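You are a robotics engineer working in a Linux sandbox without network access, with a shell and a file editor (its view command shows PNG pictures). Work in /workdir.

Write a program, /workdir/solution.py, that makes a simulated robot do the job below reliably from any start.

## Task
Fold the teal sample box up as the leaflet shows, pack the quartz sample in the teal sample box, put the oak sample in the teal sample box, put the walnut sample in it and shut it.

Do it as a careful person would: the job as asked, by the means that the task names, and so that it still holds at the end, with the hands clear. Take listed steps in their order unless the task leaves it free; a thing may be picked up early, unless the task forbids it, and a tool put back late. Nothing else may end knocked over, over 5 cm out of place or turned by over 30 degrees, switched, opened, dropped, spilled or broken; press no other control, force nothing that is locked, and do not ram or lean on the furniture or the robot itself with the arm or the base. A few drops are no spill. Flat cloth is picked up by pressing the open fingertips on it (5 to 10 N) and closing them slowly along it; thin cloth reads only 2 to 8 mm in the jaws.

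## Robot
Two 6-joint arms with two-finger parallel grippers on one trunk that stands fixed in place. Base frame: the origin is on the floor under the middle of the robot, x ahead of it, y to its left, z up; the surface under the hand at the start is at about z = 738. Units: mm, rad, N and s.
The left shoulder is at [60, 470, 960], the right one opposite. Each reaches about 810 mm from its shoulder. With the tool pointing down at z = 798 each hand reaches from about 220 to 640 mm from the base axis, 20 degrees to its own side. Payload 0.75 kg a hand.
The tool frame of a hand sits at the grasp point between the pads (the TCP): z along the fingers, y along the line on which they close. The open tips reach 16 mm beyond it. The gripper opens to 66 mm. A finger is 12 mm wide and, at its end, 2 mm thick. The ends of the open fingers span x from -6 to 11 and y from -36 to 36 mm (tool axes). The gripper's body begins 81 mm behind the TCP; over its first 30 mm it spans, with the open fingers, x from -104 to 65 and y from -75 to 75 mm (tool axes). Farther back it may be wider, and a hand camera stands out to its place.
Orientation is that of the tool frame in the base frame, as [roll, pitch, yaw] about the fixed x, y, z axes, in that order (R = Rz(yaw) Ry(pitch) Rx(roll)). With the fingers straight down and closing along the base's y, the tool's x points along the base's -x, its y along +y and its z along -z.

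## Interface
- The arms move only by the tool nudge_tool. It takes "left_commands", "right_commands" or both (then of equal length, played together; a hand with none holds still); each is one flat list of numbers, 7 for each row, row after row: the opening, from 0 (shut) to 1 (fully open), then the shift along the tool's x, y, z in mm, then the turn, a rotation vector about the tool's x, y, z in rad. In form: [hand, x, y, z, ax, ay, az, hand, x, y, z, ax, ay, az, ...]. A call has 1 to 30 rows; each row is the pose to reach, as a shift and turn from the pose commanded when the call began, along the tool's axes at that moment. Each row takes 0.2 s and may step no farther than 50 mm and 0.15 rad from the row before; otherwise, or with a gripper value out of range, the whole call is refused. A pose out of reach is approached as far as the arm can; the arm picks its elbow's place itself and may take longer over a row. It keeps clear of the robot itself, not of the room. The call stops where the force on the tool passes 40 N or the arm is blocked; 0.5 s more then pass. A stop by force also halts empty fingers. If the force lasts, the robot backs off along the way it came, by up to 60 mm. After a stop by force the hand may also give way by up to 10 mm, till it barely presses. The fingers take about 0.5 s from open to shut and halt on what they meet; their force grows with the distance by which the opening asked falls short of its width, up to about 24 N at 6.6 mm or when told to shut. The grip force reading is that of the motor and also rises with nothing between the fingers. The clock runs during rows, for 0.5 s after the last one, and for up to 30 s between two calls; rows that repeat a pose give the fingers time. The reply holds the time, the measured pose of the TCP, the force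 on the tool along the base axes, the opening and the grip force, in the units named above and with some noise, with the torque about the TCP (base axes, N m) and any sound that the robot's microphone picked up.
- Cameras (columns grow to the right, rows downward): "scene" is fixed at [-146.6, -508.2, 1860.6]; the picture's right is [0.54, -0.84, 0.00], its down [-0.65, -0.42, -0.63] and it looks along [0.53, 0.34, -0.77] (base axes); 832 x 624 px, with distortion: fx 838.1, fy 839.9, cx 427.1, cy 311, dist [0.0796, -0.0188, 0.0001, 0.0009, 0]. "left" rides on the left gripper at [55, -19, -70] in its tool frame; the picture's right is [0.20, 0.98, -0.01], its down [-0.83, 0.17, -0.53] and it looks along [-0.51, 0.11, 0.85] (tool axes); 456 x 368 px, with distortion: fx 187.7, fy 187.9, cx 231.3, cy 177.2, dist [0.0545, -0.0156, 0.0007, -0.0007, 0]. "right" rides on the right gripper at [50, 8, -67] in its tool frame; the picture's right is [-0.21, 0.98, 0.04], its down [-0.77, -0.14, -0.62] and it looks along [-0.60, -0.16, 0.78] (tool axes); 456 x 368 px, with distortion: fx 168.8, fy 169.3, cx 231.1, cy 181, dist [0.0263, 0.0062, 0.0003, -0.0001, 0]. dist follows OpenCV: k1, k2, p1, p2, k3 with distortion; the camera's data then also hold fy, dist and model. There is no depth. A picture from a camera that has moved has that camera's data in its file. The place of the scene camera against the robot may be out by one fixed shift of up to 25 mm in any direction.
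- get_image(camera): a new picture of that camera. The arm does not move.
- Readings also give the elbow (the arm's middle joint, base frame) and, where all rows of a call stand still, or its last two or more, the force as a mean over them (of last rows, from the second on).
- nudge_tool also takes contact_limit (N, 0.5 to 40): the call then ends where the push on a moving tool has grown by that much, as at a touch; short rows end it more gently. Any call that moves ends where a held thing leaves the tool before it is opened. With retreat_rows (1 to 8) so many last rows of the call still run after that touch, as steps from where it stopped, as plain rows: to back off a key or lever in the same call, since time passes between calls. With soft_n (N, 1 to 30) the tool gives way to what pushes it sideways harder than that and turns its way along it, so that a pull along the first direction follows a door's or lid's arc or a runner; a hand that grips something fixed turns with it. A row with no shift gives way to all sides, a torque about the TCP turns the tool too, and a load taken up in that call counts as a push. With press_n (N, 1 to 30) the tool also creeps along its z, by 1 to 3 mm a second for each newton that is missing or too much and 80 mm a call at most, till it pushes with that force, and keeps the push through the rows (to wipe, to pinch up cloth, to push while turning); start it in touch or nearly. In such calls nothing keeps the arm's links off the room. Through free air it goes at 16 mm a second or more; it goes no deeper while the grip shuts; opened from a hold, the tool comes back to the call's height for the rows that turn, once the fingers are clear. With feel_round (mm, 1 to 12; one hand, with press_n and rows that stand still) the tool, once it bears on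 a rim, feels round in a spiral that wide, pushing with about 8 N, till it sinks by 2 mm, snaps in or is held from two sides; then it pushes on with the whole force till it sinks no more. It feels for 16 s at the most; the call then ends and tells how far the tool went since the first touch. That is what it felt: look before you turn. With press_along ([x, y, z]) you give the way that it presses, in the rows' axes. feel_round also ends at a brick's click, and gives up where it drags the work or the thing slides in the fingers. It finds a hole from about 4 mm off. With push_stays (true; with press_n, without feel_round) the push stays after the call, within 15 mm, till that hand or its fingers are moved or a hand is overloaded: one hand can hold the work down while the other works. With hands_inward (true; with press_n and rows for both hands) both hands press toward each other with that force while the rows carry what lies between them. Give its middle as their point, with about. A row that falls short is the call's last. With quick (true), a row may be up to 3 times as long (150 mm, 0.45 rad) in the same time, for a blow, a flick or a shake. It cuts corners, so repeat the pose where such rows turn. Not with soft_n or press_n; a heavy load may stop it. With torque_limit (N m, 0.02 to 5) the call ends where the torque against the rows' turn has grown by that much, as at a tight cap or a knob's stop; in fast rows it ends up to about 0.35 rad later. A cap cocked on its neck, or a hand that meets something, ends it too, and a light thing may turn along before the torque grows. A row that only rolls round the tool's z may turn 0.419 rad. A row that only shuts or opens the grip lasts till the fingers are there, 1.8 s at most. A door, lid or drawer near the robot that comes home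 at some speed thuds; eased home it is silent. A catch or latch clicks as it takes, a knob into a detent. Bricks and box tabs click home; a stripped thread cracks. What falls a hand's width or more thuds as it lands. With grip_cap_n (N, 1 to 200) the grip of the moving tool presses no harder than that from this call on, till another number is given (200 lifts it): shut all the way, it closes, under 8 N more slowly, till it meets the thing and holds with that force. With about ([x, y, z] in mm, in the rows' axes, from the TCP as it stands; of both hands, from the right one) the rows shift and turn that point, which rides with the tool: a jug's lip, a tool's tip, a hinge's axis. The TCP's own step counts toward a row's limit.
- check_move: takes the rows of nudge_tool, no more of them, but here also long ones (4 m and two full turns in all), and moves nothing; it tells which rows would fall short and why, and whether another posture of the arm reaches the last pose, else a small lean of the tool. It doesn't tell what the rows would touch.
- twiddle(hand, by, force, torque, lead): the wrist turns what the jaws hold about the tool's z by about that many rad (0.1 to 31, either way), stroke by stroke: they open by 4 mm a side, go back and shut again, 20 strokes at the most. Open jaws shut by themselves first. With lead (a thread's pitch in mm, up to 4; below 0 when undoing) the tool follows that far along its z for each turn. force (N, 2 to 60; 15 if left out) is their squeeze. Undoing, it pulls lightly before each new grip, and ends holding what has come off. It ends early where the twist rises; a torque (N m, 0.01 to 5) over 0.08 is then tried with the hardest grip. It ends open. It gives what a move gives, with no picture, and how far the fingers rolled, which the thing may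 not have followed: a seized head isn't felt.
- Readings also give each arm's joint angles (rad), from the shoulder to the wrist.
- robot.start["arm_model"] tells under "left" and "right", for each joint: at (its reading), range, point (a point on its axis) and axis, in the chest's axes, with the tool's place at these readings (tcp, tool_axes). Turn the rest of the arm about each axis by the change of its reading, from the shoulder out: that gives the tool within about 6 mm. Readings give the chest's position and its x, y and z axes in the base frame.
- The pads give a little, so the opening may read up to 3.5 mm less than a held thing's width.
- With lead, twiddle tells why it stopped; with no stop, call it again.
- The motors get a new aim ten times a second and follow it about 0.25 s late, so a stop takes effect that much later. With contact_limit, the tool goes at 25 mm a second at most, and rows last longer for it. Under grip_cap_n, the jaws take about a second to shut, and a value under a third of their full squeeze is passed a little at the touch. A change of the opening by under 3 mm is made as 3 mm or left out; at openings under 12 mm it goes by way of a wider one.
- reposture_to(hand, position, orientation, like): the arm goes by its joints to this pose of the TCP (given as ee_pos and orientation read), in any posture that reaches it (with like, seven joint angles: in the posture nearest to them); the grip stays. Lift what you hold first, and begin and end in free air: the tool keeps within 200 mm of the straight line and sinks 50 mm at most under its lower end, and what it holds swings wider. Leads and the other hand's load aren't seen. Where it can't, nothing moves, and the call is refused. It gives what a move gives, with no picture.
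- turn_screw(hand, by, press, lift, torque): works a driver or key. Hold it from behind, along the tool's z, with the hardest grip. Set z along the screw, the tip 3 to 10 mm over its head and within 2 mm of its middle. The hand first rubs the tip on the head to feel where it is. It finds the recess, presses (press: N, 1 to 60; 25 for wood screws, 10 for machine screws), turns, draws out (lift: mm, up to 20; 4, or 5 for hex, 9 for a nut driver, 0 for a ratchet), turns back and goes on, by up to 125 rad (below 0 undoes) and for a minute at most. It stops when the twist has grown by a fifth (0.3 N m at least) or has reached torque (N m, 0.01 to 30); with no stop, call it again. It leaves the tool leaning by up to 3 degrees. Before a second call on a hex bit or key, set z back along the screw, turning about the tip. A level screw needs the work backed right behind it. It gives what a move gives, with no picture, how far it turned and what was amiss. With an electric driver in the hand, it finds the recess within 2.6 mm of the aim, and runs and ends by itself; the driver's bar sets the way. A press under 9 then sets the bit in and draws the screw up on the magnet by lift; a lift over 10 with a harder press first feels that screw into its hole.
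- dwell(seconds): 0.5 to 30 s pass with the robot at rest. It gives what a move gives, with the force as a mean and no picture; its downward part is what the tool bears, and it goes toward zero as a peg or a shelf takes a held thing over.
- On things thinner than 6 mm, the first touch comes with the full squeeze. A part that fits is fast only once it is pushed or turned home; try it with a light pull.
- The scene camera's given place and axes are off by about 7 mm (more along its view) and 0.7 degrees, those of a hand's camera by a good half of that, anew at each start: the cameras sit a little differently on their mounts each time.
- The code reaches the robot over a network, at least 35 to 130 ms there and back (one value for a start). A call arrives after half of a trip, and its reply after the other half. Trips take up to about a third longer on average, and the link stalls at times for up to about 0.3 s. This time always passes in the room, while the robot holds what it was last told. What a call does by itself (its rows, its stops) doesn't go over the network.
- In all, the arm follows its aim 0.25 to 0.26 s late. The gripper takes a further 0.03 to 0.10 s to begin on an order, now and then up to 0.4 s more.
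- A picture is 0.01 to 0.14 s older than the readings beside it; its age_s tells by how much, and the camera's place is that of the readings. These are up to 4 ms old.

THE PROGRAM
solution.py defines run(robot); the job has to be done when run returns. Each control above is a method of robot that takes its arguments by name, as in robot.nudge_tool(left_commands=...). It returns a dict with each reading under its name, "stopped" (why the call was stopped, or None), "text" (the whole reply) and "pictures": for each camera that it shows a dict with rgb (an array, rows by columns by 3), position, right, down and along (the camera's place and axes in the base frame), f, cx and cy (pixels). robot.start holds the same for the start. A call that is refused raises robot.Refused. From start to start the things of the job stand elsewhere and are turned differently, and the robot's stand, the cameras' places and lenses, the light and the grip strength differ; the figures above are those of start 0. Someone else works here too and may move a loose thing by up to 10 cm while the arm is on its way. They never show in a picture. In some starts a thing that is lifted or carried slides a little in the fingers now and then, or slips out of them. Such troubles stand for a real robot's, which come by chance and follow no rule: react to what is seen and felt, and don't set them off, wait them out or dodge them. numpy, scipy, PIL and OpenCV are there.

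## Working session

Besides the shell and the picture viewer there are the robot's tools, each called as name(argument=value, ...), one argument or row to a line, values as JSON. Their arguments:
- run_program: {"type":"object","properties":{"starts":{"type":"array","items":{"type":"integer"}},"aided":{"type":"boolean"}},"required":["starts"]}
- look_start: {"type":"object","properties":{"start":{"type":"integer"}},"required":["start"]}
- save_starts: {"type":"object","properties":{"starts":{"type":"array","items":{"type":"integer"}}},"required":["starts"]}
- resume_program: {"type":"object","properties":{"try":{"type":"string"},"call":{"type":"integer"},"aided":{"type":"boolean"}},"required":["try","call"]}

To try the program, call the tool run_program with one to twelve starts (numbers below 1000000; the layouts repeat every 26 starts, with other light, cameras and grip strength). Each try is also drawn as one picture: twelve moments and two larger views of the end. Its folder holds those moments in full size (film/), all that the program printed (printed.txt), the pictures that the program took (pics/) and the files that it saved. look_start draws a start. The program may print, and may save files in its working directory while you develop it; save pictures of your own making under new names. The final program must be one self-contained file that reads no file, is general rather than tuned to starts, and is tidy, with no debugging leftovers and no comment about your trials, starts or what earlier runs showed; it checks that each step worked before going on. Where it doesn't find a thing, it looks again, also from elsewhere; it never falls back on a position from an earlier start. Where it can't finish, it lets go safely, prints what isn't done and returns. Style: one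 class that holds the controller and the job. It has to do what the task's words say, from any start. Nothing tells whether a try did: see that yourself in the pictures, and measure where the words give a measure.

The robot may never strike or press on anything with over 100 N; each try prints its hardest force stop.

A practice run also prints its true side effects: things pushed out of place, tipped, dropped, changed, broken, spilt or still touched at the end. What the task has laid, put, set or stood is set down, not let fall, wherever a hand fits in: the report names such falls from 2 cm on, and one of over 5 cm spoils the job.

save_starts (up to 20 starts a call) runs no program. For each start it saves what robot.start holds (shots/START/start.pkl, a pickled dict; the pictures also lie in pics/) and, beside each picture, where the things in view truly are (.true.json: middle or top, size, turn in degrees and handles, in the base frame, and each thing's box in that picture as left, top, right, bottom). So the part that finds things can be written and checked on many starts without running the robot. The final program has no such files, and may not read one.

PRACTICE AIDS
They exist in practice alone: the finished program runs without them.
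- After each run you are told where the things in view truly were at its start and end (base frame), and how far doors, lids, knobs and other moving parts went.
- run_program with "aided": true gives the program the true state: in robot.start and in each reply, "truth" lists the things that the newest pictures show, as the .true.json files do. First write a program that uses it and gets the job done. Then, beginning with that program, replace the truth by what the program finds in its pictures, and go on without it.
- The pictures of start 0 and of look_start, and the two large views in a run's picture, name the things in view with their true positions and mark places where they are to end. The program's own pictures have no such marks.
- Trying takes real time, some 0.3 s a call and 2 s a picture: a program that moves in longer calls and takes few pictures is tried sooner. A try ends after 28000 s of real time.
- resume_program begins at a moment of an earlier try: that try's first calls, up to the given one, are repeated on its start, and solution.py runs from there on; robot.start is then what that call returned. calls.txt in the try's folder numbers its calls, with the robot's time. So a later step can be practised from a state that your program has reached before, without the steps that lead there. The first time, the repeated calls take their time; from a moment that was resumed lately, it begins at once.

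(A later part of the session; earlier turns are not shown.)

View /workdir/pics/m0.png

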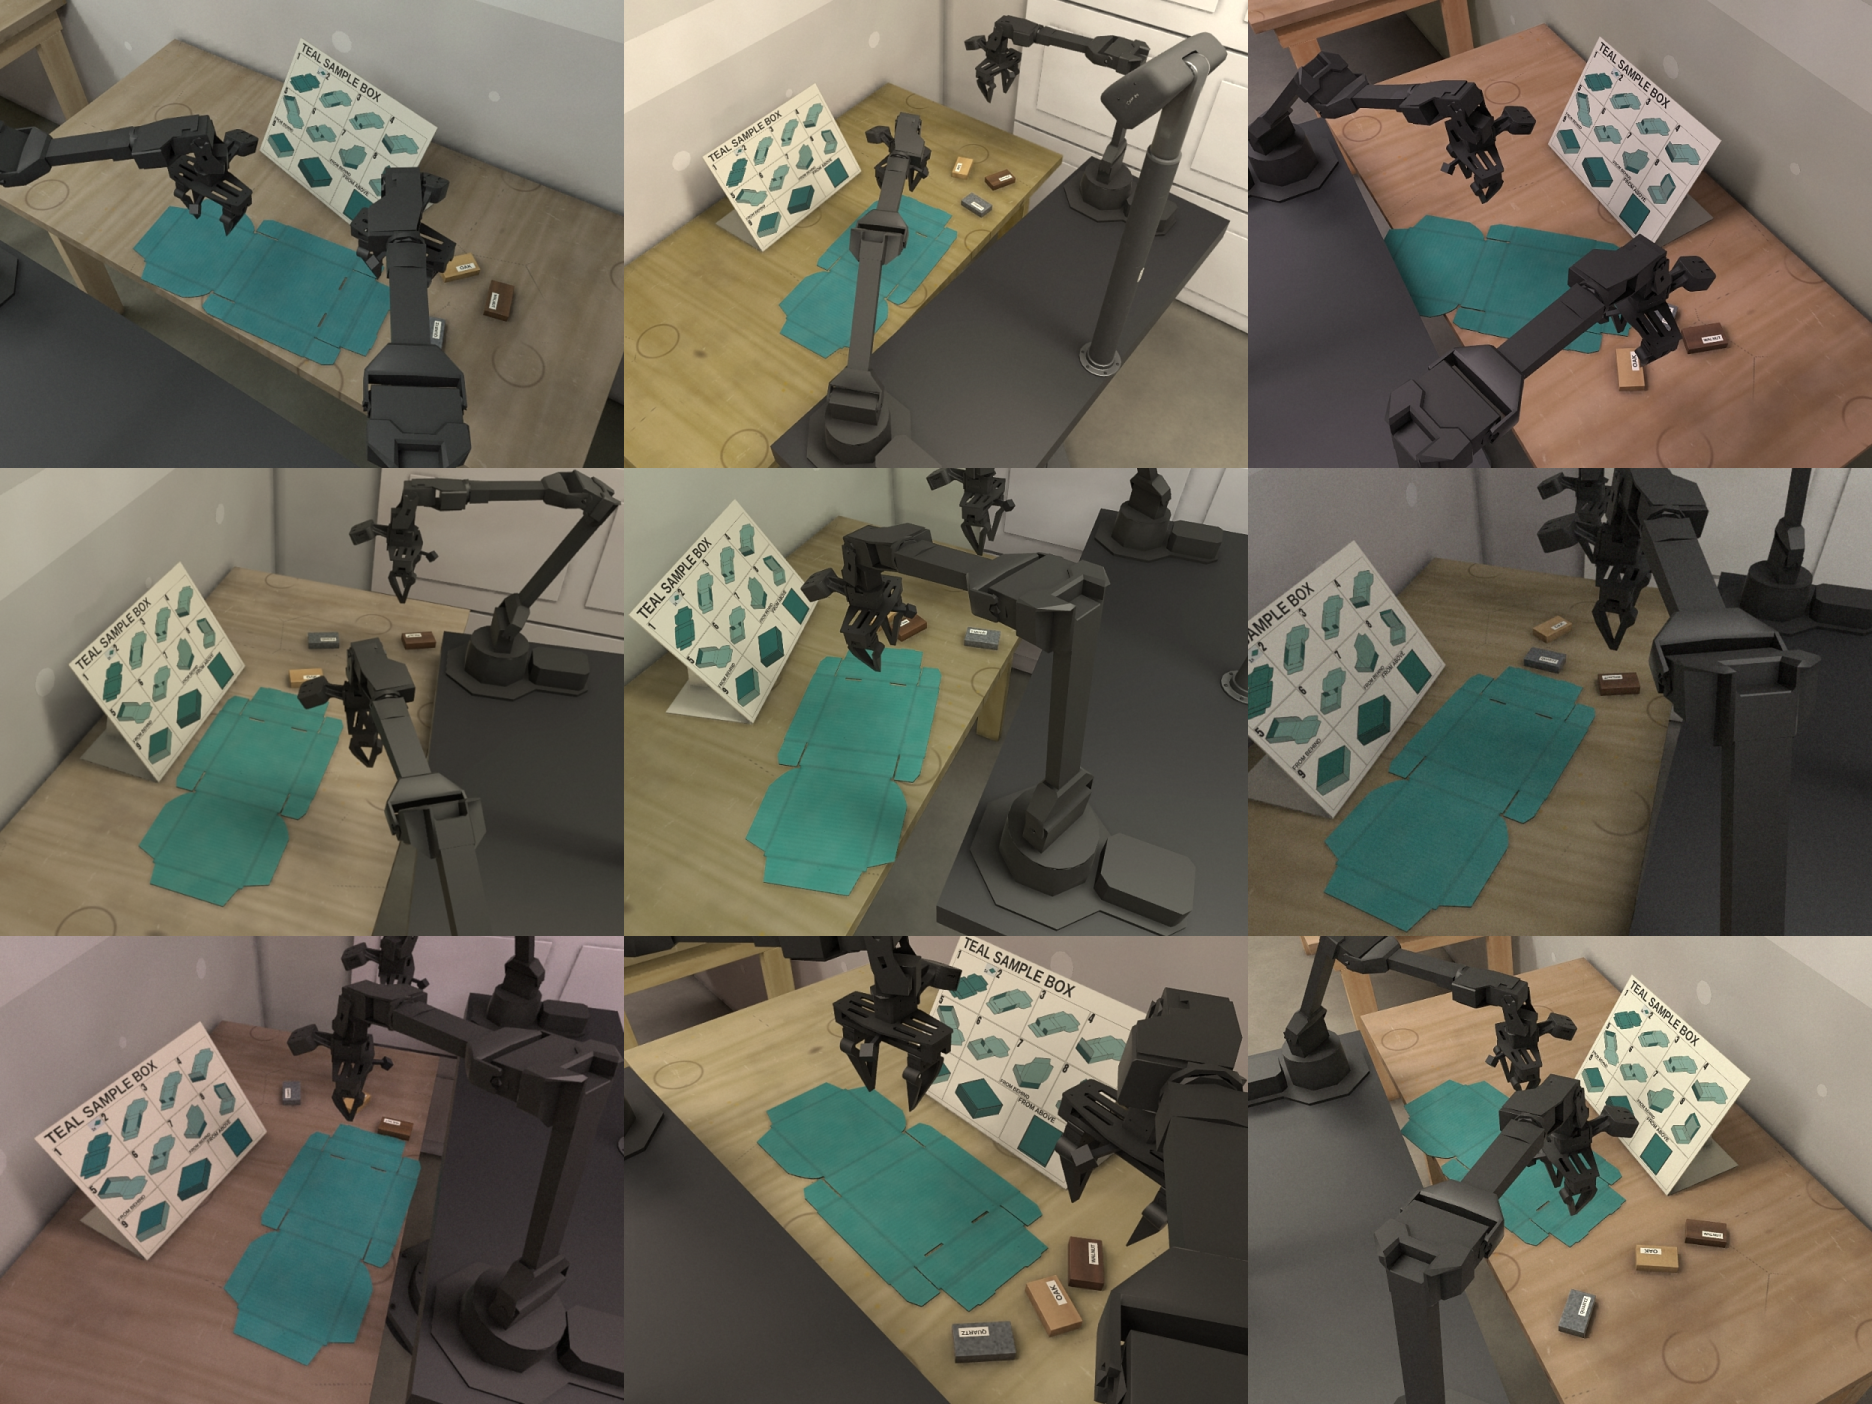

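View /workdir/pics/m1.png

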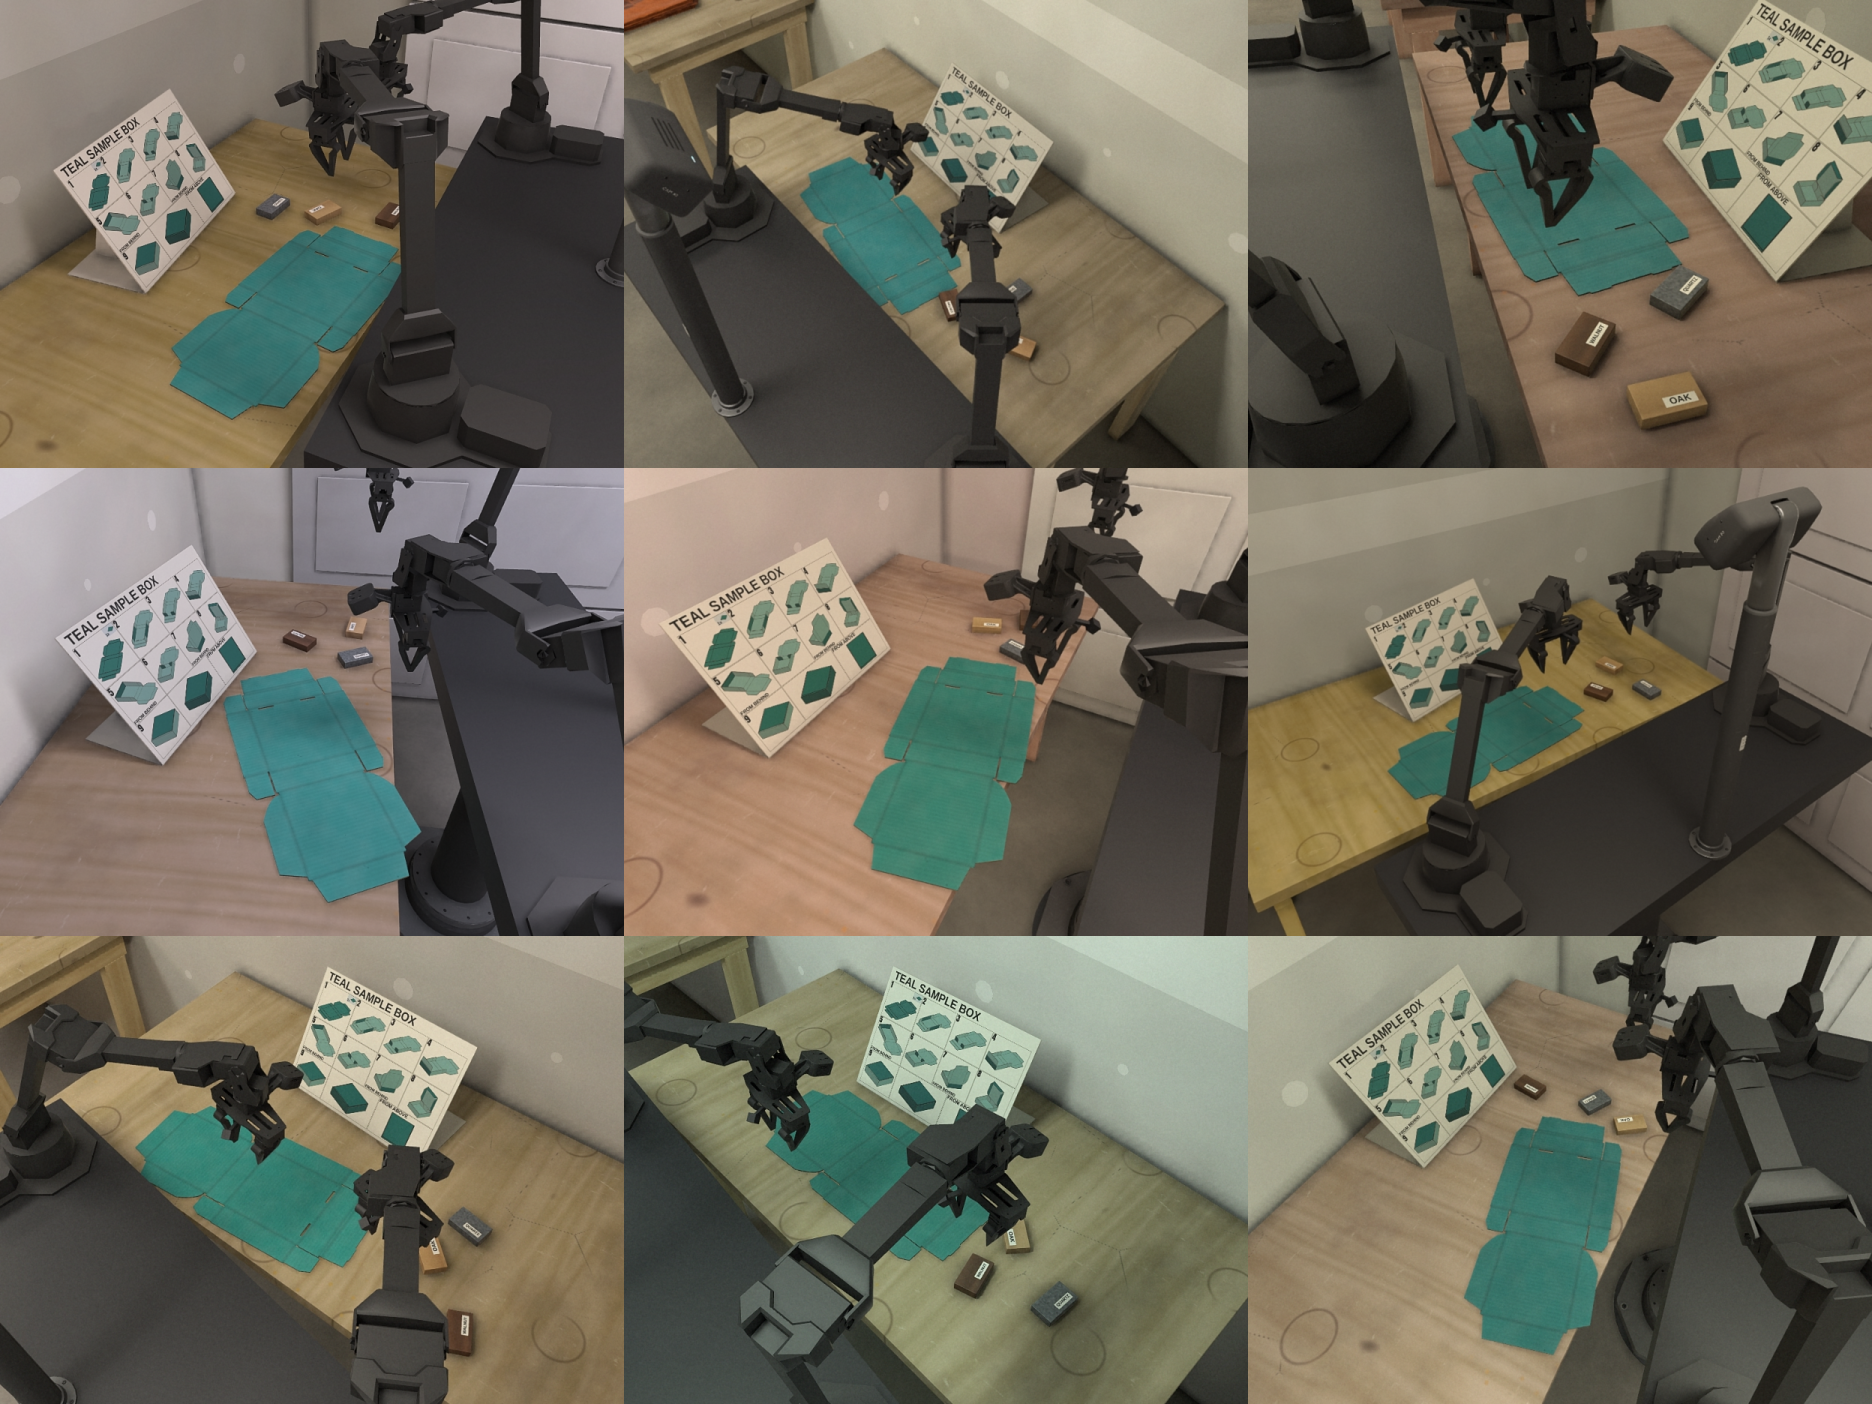

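View /workdir/pics/m2.png

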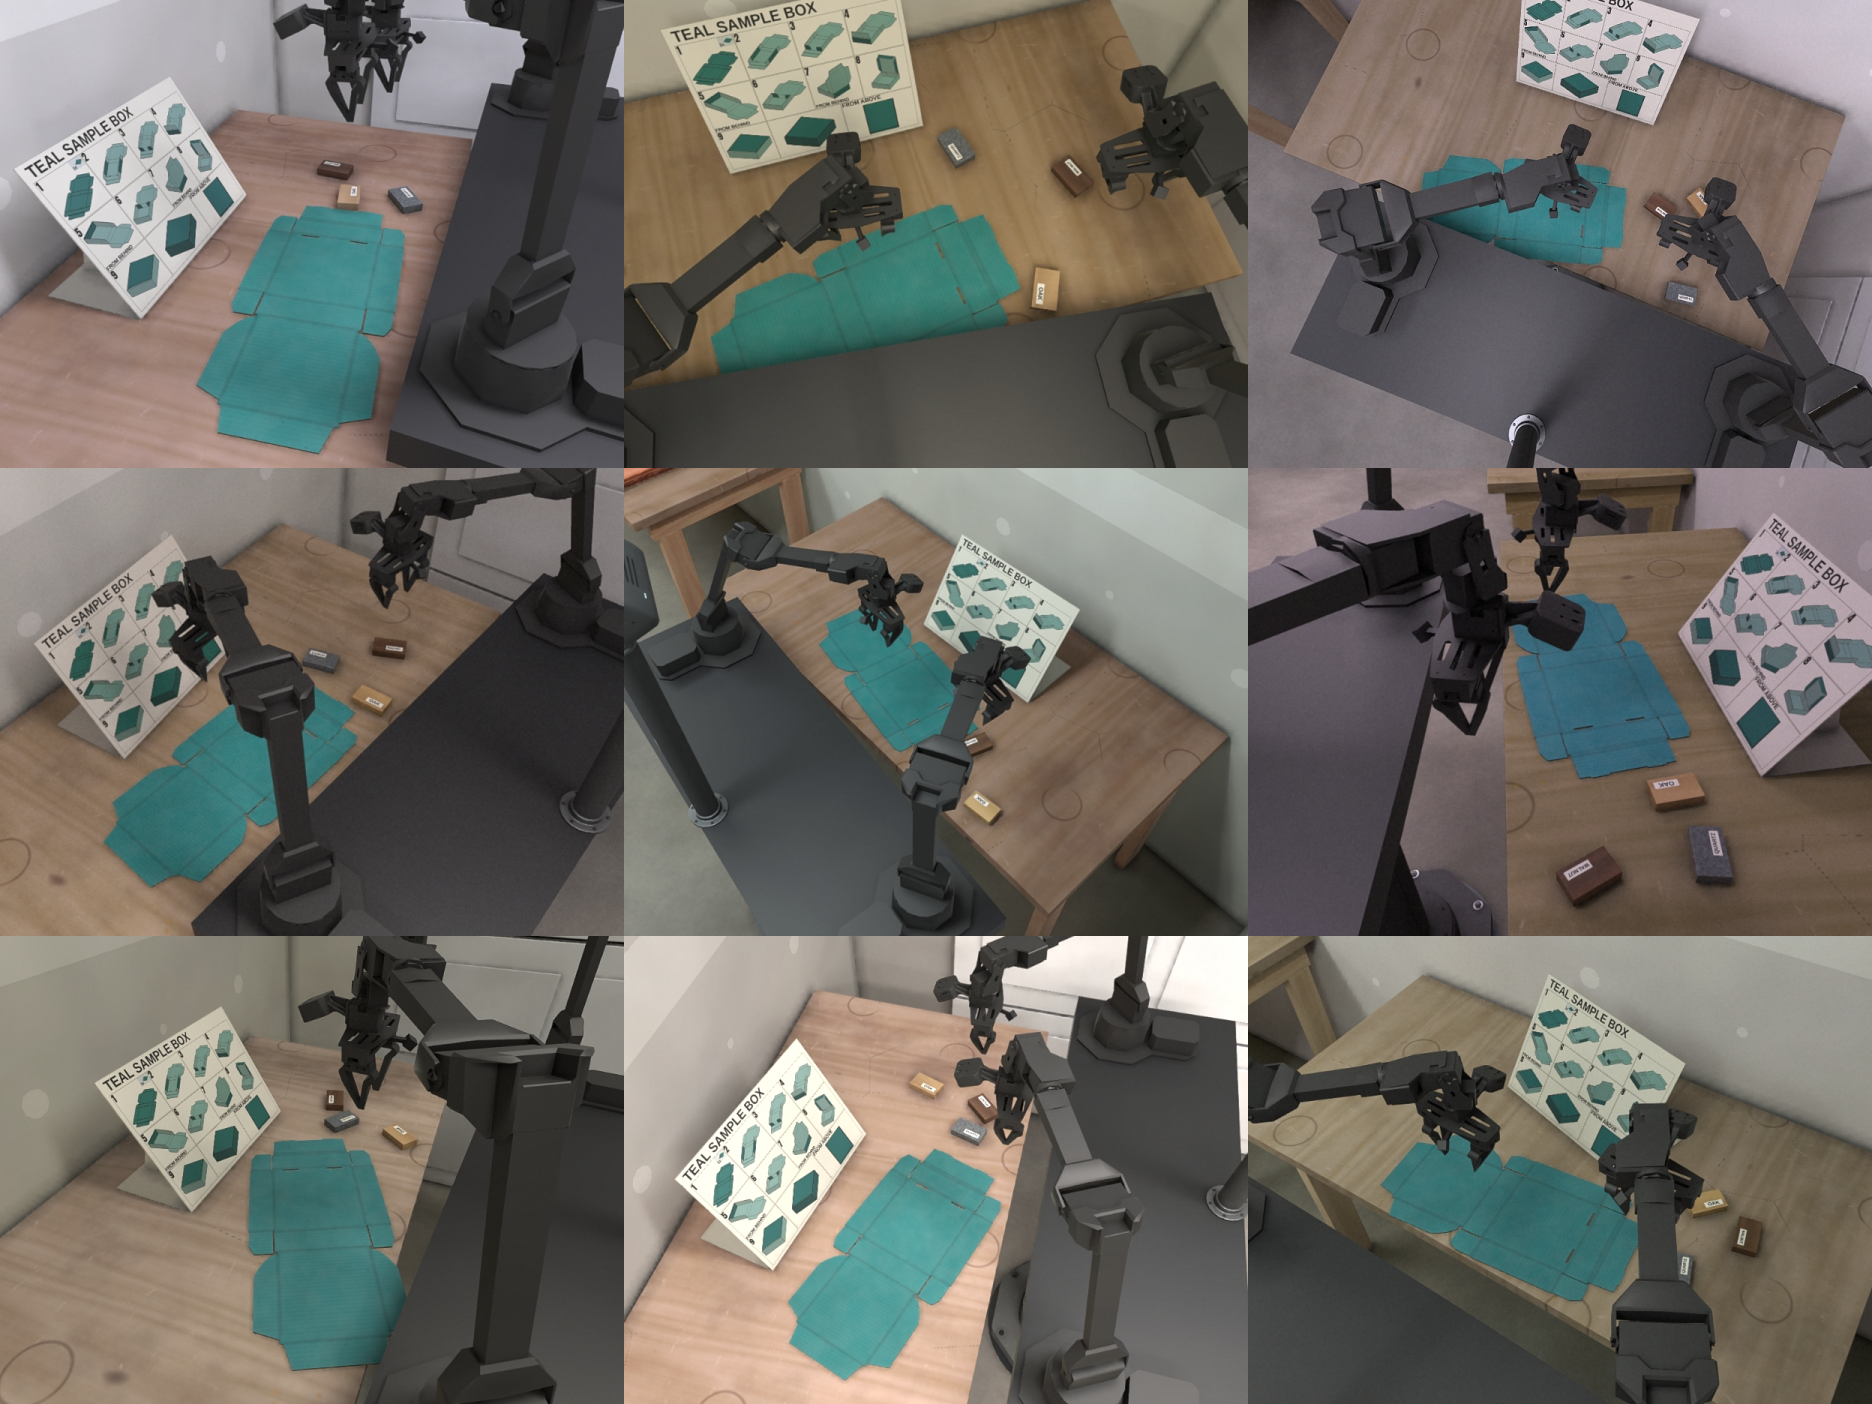

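```bash
cd /workdir; mkdir -p tools; cat > tools/geom0.py <<'E'
import json,pickle,numpy as np
from collections import defaultdict
obs=[]
for s in range(26):
    th={}
    for c in ['scene','left','right']:
        for t in json.load(open(f'shots/{s}/pics/000_{c}.true.json'))['things']: th[t['name']]=t
    o={}
    for n,t in th.items():
        if not n.startswith('teal'): continue
        n=n.replace('teal sample box','').strip()
        for k in ('centre','pivot','top'):
            if k in t: o[(n,k)]=np.array(t[k])
        if 'handles' in t: o[(n,'handle')]=np.array(t['handles'][0])
    obs.append((o,np.radians(th['teal sample box']['yaw'])))
poses=[(o[('','centre')].copy(),y) for o,y in obs]
def Rz(a): return np.array([[np.cos(a),-np.sin(a),0],[np.sin(a),np.cos(a),0],[0,0,1]])
for it in range(5):
    acc=defaultdict(list)
    for (o,_),(c,y) in zip(obs,poses):
        for k,p in o.items(): acc[k].append(Rz(y).T@(p-c))
    M={k:np.mean(v,0) for k,v in acc.items()}
    new=[]
    for o,_ in obs:
        A=np.array([M[k] for k in o]);B=np.array(list(o.values()))
        a=A-A.mean(0);b=B-B.mean(0)
        y=np.arctan2((a[:,0]*b[:,1]-a[:,1]*b[:,0]).sum(),(a[:,:2]*b[:,:2]).sum())
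        new.append((B.mean(0)-Rz(y)@A.mean(0),y))
    poses=new
for k in sorted(M): print(k,M[k].round(1),np.std(acc[k],0).round(1),len(acc[k]))
pickle.dump(poses,open('shots/poses.pkl','wb'))
E
python3 tools/geom0.py
python3 -c "
import cv2,numpy as np
im=cv2.imread('shots/19/pics/000_scene.png')
src=np.float32([[50,40],[355,-15],[398,165],[135,232]])
H=cv2.getPerspectiveTransform(src,np.float32([[0,0],[1200,0],[1200,900],[0,900]]))
cv2.imwrite('pics/leaf.png',cv2.warpPerspective(im,H,(1200,900),flags=cv2.INTER_CUBIC))
"
```

```text
('', 'centre') [-0. -0. -0.] [0.3 0.3 0. ] 26
('back wall', 'centre') [ -0.  122.4  -0. ] [0.3 0.3 0. ] 26
('back wall', 'pivot') [-0.  96.7 -0. ] [0.3 0.3 0. ] 26
('front wall', 'centre') [-1.000e-01 -1.222e+02 -0.000e+00] [0.3 0.2 0. ] 26
('front wall', 'pivot') [ -0.  -96.4  -0. ] [0.2 0.3 0. ] 26
('inner wall', 'centre') [-1.000e-01 -1.795e+02  0.000e+00] [0.2 0.3 0. ] 25
('inner wall', 'handle') [-1.000e-01 -1.965e+02  0.000e+00] [0.3 0.3 0. ] 25
('inner wall', 'pivot') [   0.  -154.4    0. ] [0.2 0.2 0. ] 25
('inside', 'top') [0.1 1.8 1.5] [0.3 0.2 0.5] 26
('left back ear', 'centre') [-117.   121.9    0. ] [0.3 0.3 0. ] 25
('left back ear', 'handle') [-106.8  143.8    0. ] [0.3 0.3 0. ] 25
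('left back ear', 'pivot') [-117.8   93.2    0. ] [0.3 0.3 0. ] 25
('left front ear', 'centre') [-117.  -122.4   -0. ] [0.3 0.3 0. ] 26
('left front ear', 'handle') [-106.8 -145.    -0. ] [0.2 0.3 0. ] 26
('left front ear', 'pivot') [-117.8  -93.    -0. ] [0.3 0.3 0. ] 26
('left lid wing', 'centre') [-107.1  242.8   -0. ] [0.2 0.3 0. ] 17
('left lid wing', 'handle') [-122.1  254.5   -0. ] [0.2 0.3 0. ] 17
('left lid wing', 'pivot') [-87.1 239.5  -0. ] [0.3 0.2 0. ] 17
('left side', 'centre') [-1.172e+02  1.000e-01 -0.000e+00] [0.3 0.3 0. ] 26
('left side', 'pivot') [-91.5   0.   -0. ] [0.3 0.3 0. ] 26
('lid', 'centre') [  0.  239.4  -0. ] [0.3 0.3 0. ] 22
('lid', 'pivot') [  0.  147.7  -0. ] [0.3 0.3 0. ] 22
('lid flap', 'centre') [-2.000e-01  3.518e+02  0.000e+00] [0. 0. 0.] 1
('lid flap', 'handle') [  0.4 365.9   0. ] [0. 0. 0.] 1
('lid flap', 'pivot') [-2.000e-01  3.307e+02  0.000e+00] [0. 0. 0.] 1
('right back ear', 'centre') [116.9 121.9   0. ] [0.3 0.3 0. ] 22
('right back ear', 'handle') [112.6 143.8   0. ] [0.3 0.3 0. ] 22
('right back ear', 'pivot') [117.8  93.2   0. ] [0.3 0.3 0. ] 22
('right front ear', 'centre') [ 117.  -122.4    0. ] [0.3 0.3 0. ] 14
('right front ear', 'handle') [ 112.7 -145.2    0. ] [0.3 0.2 0. ] 14
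('right front ear', 'pivot') [117.6 -93.    0. ] [0.2 0.3 0. ] 14
('right lid wing', 'centre') [107.  242.8  -0. ] [0.3 0.2 0. ] 4
('right lid wing', 'handle') [122.2 254.3  -0. ] [0.4 0.3 0. ] 4
('right lid wing', 'pivot') [ 86.9 239.6  -0. ] [0.3 0.3 0. ] 4
('right side', 'centre') [ 1.17e+02  1.00e-01 -0.00e+00] [0.3 0.3 0. ] 22
('right side', 'pivot') [91.5  0.1 -0. ] [0.2 0.3 0. ] 22
('wall top', 'centre') [-1.000e-01 -1.511e+02  0.000e+00] [0.3 0.2 0. ] 25
('wall top', 'pivot') [-1.000e-01 -1.475e+02  0.000e+00] [0.3 0.3 0. ] 25
```

View /workdir/pics/leaf.png

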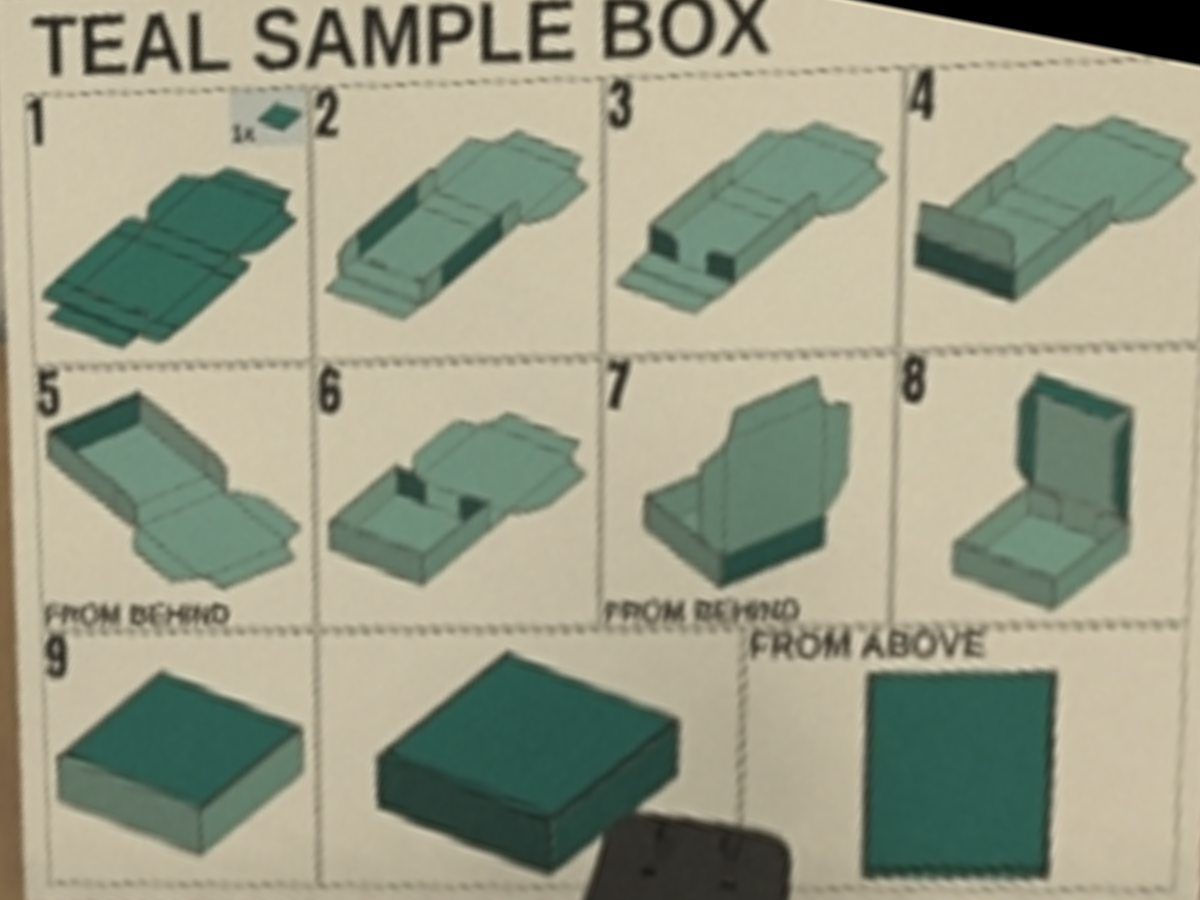

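```bash
cd /workdir
cat > solution.py <<'E'
import numpy as np, os, sys, time
from scipy.spatial.transform import Rotation as Rot
def run(robot):
    print(os.getcwd(), sys.version)
    print([k for k in robot.start])
    def show(tag,r):
        print('---',tag, list(r['pictures']), r['stopped']); print('\n'.join(l for l in r['text'].split('\n') if not l.startswith(('right_','chest','left_elbow'))))
    z=[1,0,0,0,0,0,0]
    show('still',robot.nudge_tool(left_commands=z))
    show('down100',robot.nudge_tool(left_commands=[0,-30,0,35,0,0,0, 0,-60,0,70,0,0,0, 0,-80,0,100,0,0,0]))
    z=[0,0,0,0,0,0,0]
    show('still',robot.nudge_tool(left_commands=z*3))
    show('down100',robot.nudge_tool(left_commands=[0,0,0,50,0,0,0, 0,0,0,100,0,0,0]))
    r=robot.get_image(camera='left'); print(r.keys())
    show('touch',robot.nudge_tool(left_commands=sum([[0,0,0,5*i,0,0,0] for i in range(1,17)],[]),contact_limit=5))
    show('still',robot.nudge_tool(left_commands=z*3))
    show('d3',robot.nudge_tool(left_commands=[0,0,0,3,0,0,0]*3))
    show('d3',robot.nudge_tool(left_commands=[0,0,0,3,0,0,0]*3))
    robot.get_image(camera='left')
    show('up',robot.nudge_tool(left_commands=[0,0,0,-40,0,0,0]*3))
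    r=robot.check_move(left_commands=[0,-400,0,0,0,0,0]); print(r['text'], r.keys())
    r=robot.check_move(left_commands=sum([[0,20*i,0,0,0,0,0] for i in range(1,17)],[])); print(r['text'])
E
```

```text
(no output)
```

run_program(
  starts=[0],
  aided=true,
)

```text
start 0: the program ran to its end; ended at 13 s after 13 calls; force stops 0; side effects: none; picture: runs/003_start0/film.png
truly, at the start (base frame, mm): teal sample box middle [460.0, -36.0, 739.0], turned 7.0 degrees; quartz sample middle [502.0, -336.0, 748.0], turned 19.0 degrees; teal sample box inside top [460.0, -34.0, 741.0], turned 7.0 degrees; oak sample middle [687.0, -310.0, 748.0], turned -41.0 degrees; walnut sample middle [656.0, -417.0, 748.0], turned -167.0 degrees; teal sample box left back ear middle [330.0, 72.0, 739.0], turned to 0.0 degrees (shut 90.0, open 0.0); teal sample box back wall middle [446.0, 86.0, 739.0], turned to -0.0 degrees (shut 90.0, open 0.0); teal sample box left side middle [343.0, -49.0, 739.0], turned to 0.0 degrees (shut 90.0, open 0.0); teal sample box left lid wing middle [326.0, 193.0, 739.0], turned to 0.0 degrees (shut 90.0, open 0.0); teal sample box lid middle [433.0, 202.0, 739.0], turned to 0.0 degrees (shut 90.0, open 0.0); teal sample box right back ear middle [562.0, 99.0, 739.0], turned to 0.0 degrees (shut 90.0, open 0.0); teal sample box inner wall middle [480.0, -214.0, 739.0], turned to 0.0 degrees (shut 90.0, open 0.0); teal sample box left front ear middle [357.0, -171.0, 739.0], turned to -0.0 degrees (shut 90.0, open 0.0); teal sample box wall top middle [477.0, -186.0, 739.0], turned to -0.0 degrees (shut 90.0, open 0.0); teal sample box right side middle [576.0, -22.0, 739.0], turned to 0.0 degrees (shut 90.0, open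 0.0); teal sample box front wall middle [474.0, -157.0, 739.0], turned to -0.0 degrees (shut 90.0, open 0.0)
truly, at the end (base frame, mm): teal sample box middle [460.0, -36.0, 739.0], turned 7.0 degrees; quartz sample middle [502.0, -336.0, 748.0], turned 19.0 degrees; teal sample box inside top [460.0, -34.0, 741.0], turned 7.0 degrees; oak sample middle [687.0, -310.0, 748.0], turned -41.0 degrees; walnut sample middle [656.0, -417.0, 748.0], turned -167.0 degrees; teal sample box back wall middle [446.0, 86.0, 739.0], turned to -0.0 degrees (shut 90.0, open 0.0); teal sample box left back ear middle [330.0, 72.0, 739.0], turned to 0.0 degrees (shut 90.0, open 0.0); teal sample box left side middle [343.0, -49.0, 739.0], turned to 0.0 degrees (shut 90.0, open 0.0); teal sample box right back ear middle [562.0, 98.0, 739.0], turned to 0.0 degrees (shut 90.0, open 0.0); teal sample box lid middle [433.0, 202.0, 739.0], turned to 0.0 degrees (shut 90.0, open 0.0); teal sample box right side middle [576.0, -22.0, 739.0], turned to 0.0 degrees (shut 90.0, open 0.0); teal sample box left lid wing middle [326.0, 193.0, 739.0], turned to 0.0 degrees (shut 90.0, open 0.0); teal sample box right lid wing middle [539.0, 218.0, 739.0], turned to 0.0 degrees (shut 90.0, open 0.0); teal sample box front wall middle [474.0, -157.0, 739.0], turned to 0.0 degrees (shut 90.0, open 0.0); teal sample box left front ear middle [357.0, -171.0, 739.0], turned to 0.0 degrees (shut 90.0, open 0.0); teal sample box wall top middle [477.0, -186.0, 739.0], turned to -0.0 degrees (shut 90.0, open 0.0)
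truly, parts that move: teal sample box left back ear turns from 90 (shut) to 0 (open) degrees: 0 at the start, 0 to 0 on the way, 0 at the end; teal sample box back wall turns from 90 (shut) to 0 (open) degrees: -0 at the start, -0 to -0 on the way, -0 at the end; teal sample box left side turns from 90 (shut) to 0 (open) degrees: 0 at the start, 0 to 0 on the way, 0 at the end; teal sample box left lid wing turns from 90 (shut) to 0 (open) degrees: 0 at the start, 0 to 0 on the way, 0 at the end; teal sample box lid turns from 90 (shut) to 0 (open) degrees: 0 at the start, 0 to 0 on the way, 0 at the end; teal sample box right back ear turns from 90 (shut) to 0 (open) degrees: 0 at the start, 0 to 0 on the way, 0 at the end; teal sample box inner wall turns from 90 (shut) to 0 (open) degrees: 0 at the start, 0 to 0 on the way, 0 at the end; teal sample box left front ear turns from 90 (shut) to 0 (open) degrees: -0 at the start, -0 to -0 on the way, 0 at the end
manded pose now lies on the row's line, as far along as the tool got
t: 7.8
left_ee_pos: [427.9, 50.1, 755.1]
left_orientation: [3.13, -0.009, 3.136]
left_ft_force: [-5.6, 5.1, 0.4]
left_wrist_torque: [-0.14, -0.2, -0.06]
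left_gripper_width: 0.0
left_grip_force: 17.8
left_joint angles: [0.852, 1.002, 0.0, 0.967, 0.0, 1.187, 0.846]
left joints allow a turn about the tool's z of: [3.84, -2.094]
stopped in row 14 (left hand): the force on the tool changed by as much as was asked; the commanded pose now lies on the row's line, as far along as the tool got
--- still [] None
t: 9.0
left_ee_pos: [427.9, 50.2, 755.0]
left_orientation: [3.13, -0.009, 3.136]
left_ft_force: [5.8, -6.2, -0.2]
left_mean force: [2.49, -2.46, 0.02]
left_wrist_torque: [0.16, 0.05, 0.01]
left_gripper_width: 0.0
left_grip_force: 18.5
left_joint angles: [0.852, 1.002, 0.0, 0.967, 0.0, 1.189, 0.846]
left joints allow a turn about the tool's z of: [3.84, -2.094]
--- d3 [] None
t: 10.2
left_ee_pos: [427.9, 50.2, 755.0]
left_orientation: [3.13, -0.009, 3.136]
left_ft_force: [4.4, -4.8, 1.7]
left_mean force: [4.14, -4.52, 1.16]
left_wrist_torque: [0.27, 0.11, -0.01]
left_gripper_width: 0.0
left_grip_force: 17.8
left_joint angles: [0.852, 1.002, 0.0, 0.967, 0.0, 1.187, 0.846]
left joints allow a turn about the tool's z of: [3.84, -2.094]
--- d3 [] None
t: 11.4
left_ee_pos: [428.1, 50.0, 754.9]
left_orientation: [3.133, -0.005, 3.138]
left_ft_force: [3.3, -4.3, 8.7]
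left_mean force: [4.44, -5.29, 7.78]
left_wrist_torque: [0.27, 0.18, 0.01]
left_gripper_width: 0.0
left_grip_force: 19.0
left_joint angles: [0.852, 1.0, 0.0, 0.972, 0.0, 1.18, 0.846]
left joints allow a turn about the tool's z of: [3.84, -2.094]
--- up [] None
t: 12.7
left_ee_pos: [425.1, 53.4, 776.8]
left_orientation: [3.11, -0.026, 3.138]
left_ft_force: [2.0, -1.3, -4.4]
left_mean force: [1.12, -1.84, -4.64]
left_wrist_torque: [-0.17, -0.22, -0.02]
left_gripper_width: 0.0
left_grip_force: 18.5
left_joint angles: [0.852, 0.969, 0.0, 0.96, 0.0, 1.255, 0.846]
left joints allow a turn about the tool's z of: [3.84, -2.094]
left hand would fall short: row 1 (row 1: joint 2 at its end (1 is at the shoulder); short by 341.0 mm and 0.0 rad; no clear posture reaches the last pose from here) dict_keys(['stopped', 'text', 'left hand would fall short', 'truth', 'pictures'])
left hand would fall short: row 12, 13, 14, 15, 16 (row 12: the arm would meet the robot's body; short by 7.0 mm and 0.0 rad; no clear posture reaches the last pose from here)
```

```bash
cd /workdir; ls -R runs/003_start0 | head -60; head -62 runs/003_start0/printed.txt | cut -c1-400 | grep -v "torque\|grip\|allow"; cat runs/003_start0/calls.txt | cut -c1-200
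```

```text
runs/003_start0:
calls.txt
film
film.png
pics
printed.txt
solution.py

runs/003_start0/film:
00_0s.png
01_0s.png
02_8s.png
03_8s.png
04_8s.png
05_8s.png
06_13s.png
07_13s.png
08_13s.png
09_13s.png
10_13s.png
11_13s.png

runs/003_start0/pics:
000_left.json
000_left.png
000_right.json
000_right.png
000_scene.json
000_scene.png
005_left.json
005_left.png
011_left.json
011_left.png
/workdir/runs/003_start0 3.13.15 (main, Aug  5 2026, 12:25:43) [GCC 15.3.0]
--- still [] None
t: 0.8
left_ee_pos: [349.0, 47.8, 1009.5]
left_orientation: [3.127, -0.007, 3.136]
left_ft_force: [5.6, -7.1, 3.3]
left_mean force: [2.5, -3.69, 2.14]
left_joint angles: [0.97, 0.592, 0.0, 0.867, -0.002, 1.698, 0.965]
--- down100 [] None
t: 2.0
left_ee_pos: [426.1, 51.7, 913.4]
left_orientation: [3.126, -0.012, 3.138]
left_ft_force: [-7.8, 9.0, -1.0]
left_joint angles: [0.852, 0.82, 0.0, 0.777, 0.0, 1.566, 0.848]
--- still [] None
t: 3.2
left_ee_pos: [426.3, 51.4, 913.1]
left_orientation: [3.126, -0.012, 3.138]
left_ft_force: [-7.7, 9.9, -1.5]
left_mean force: [-8.26, 9.56, -0.65]
left_joint angles: [0.852, 0.822, 0.0, 0.775, 0.0, 1.564, 0.848]
--- down100 [] None
t: 4.2
left_ee_pos: [429.9, 47.9, 816.8]
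left_orientation: [3.135, -0.004, 3.138]
left_ft_force: [0.9, -1.1, 1.6]
left_joint angles: [0.852, 0.911, 0.0, 0.929, -0.002, 1.309, 0.848]
dict_keys(['stopped', 'text', 'taken', 'truth', 'pictures'])
--- touch [] stopped in row 14 (left hand): the force on the tool changed by as much as was asked; the commanded pose now lies on the row's line, as far along as the tool got
t: 7.8
left_ee_pos: [427.9, 50.1, 755.1]
left_orientation: [3.13, -0.009, 3.136]
left_ft_force: [-5.6, 5.1, 0.4]
left_joint angles: [0.852, 1.002, 0.0, 0.967, 0.0, 1.187, 0.846]
stopped in row 14 (left hand): the force on the tool changed by as much as was asked; the commanded pose now lies on the row's line, as far along as the tool got
--- still [] None
t: 9.0
left_ee_pos: [427.9, 50.2, 755.0]
left_orientation: [3.13, -0.009, 3.136]
left_ft_force: [5.8, -6.2, -0.2]
left_mean force: [2.49, -2.46, 0.02]
1 0.8 s nudge_tool
2 2.0 s nudge_tool
3 3.2 s nudge_tool
4 4.2 s nudge_tool
5 4.3 s get_image
6 7.8 s nudge_tool
7 9.0 s nudge_tool
8 10.2 s nudge_tool
9 11.4 s nudge_tool
10 11.5 s get_image
11 12.7 s nudge_tool
12 12.8 s check_move
13 12.8 s check_move
```

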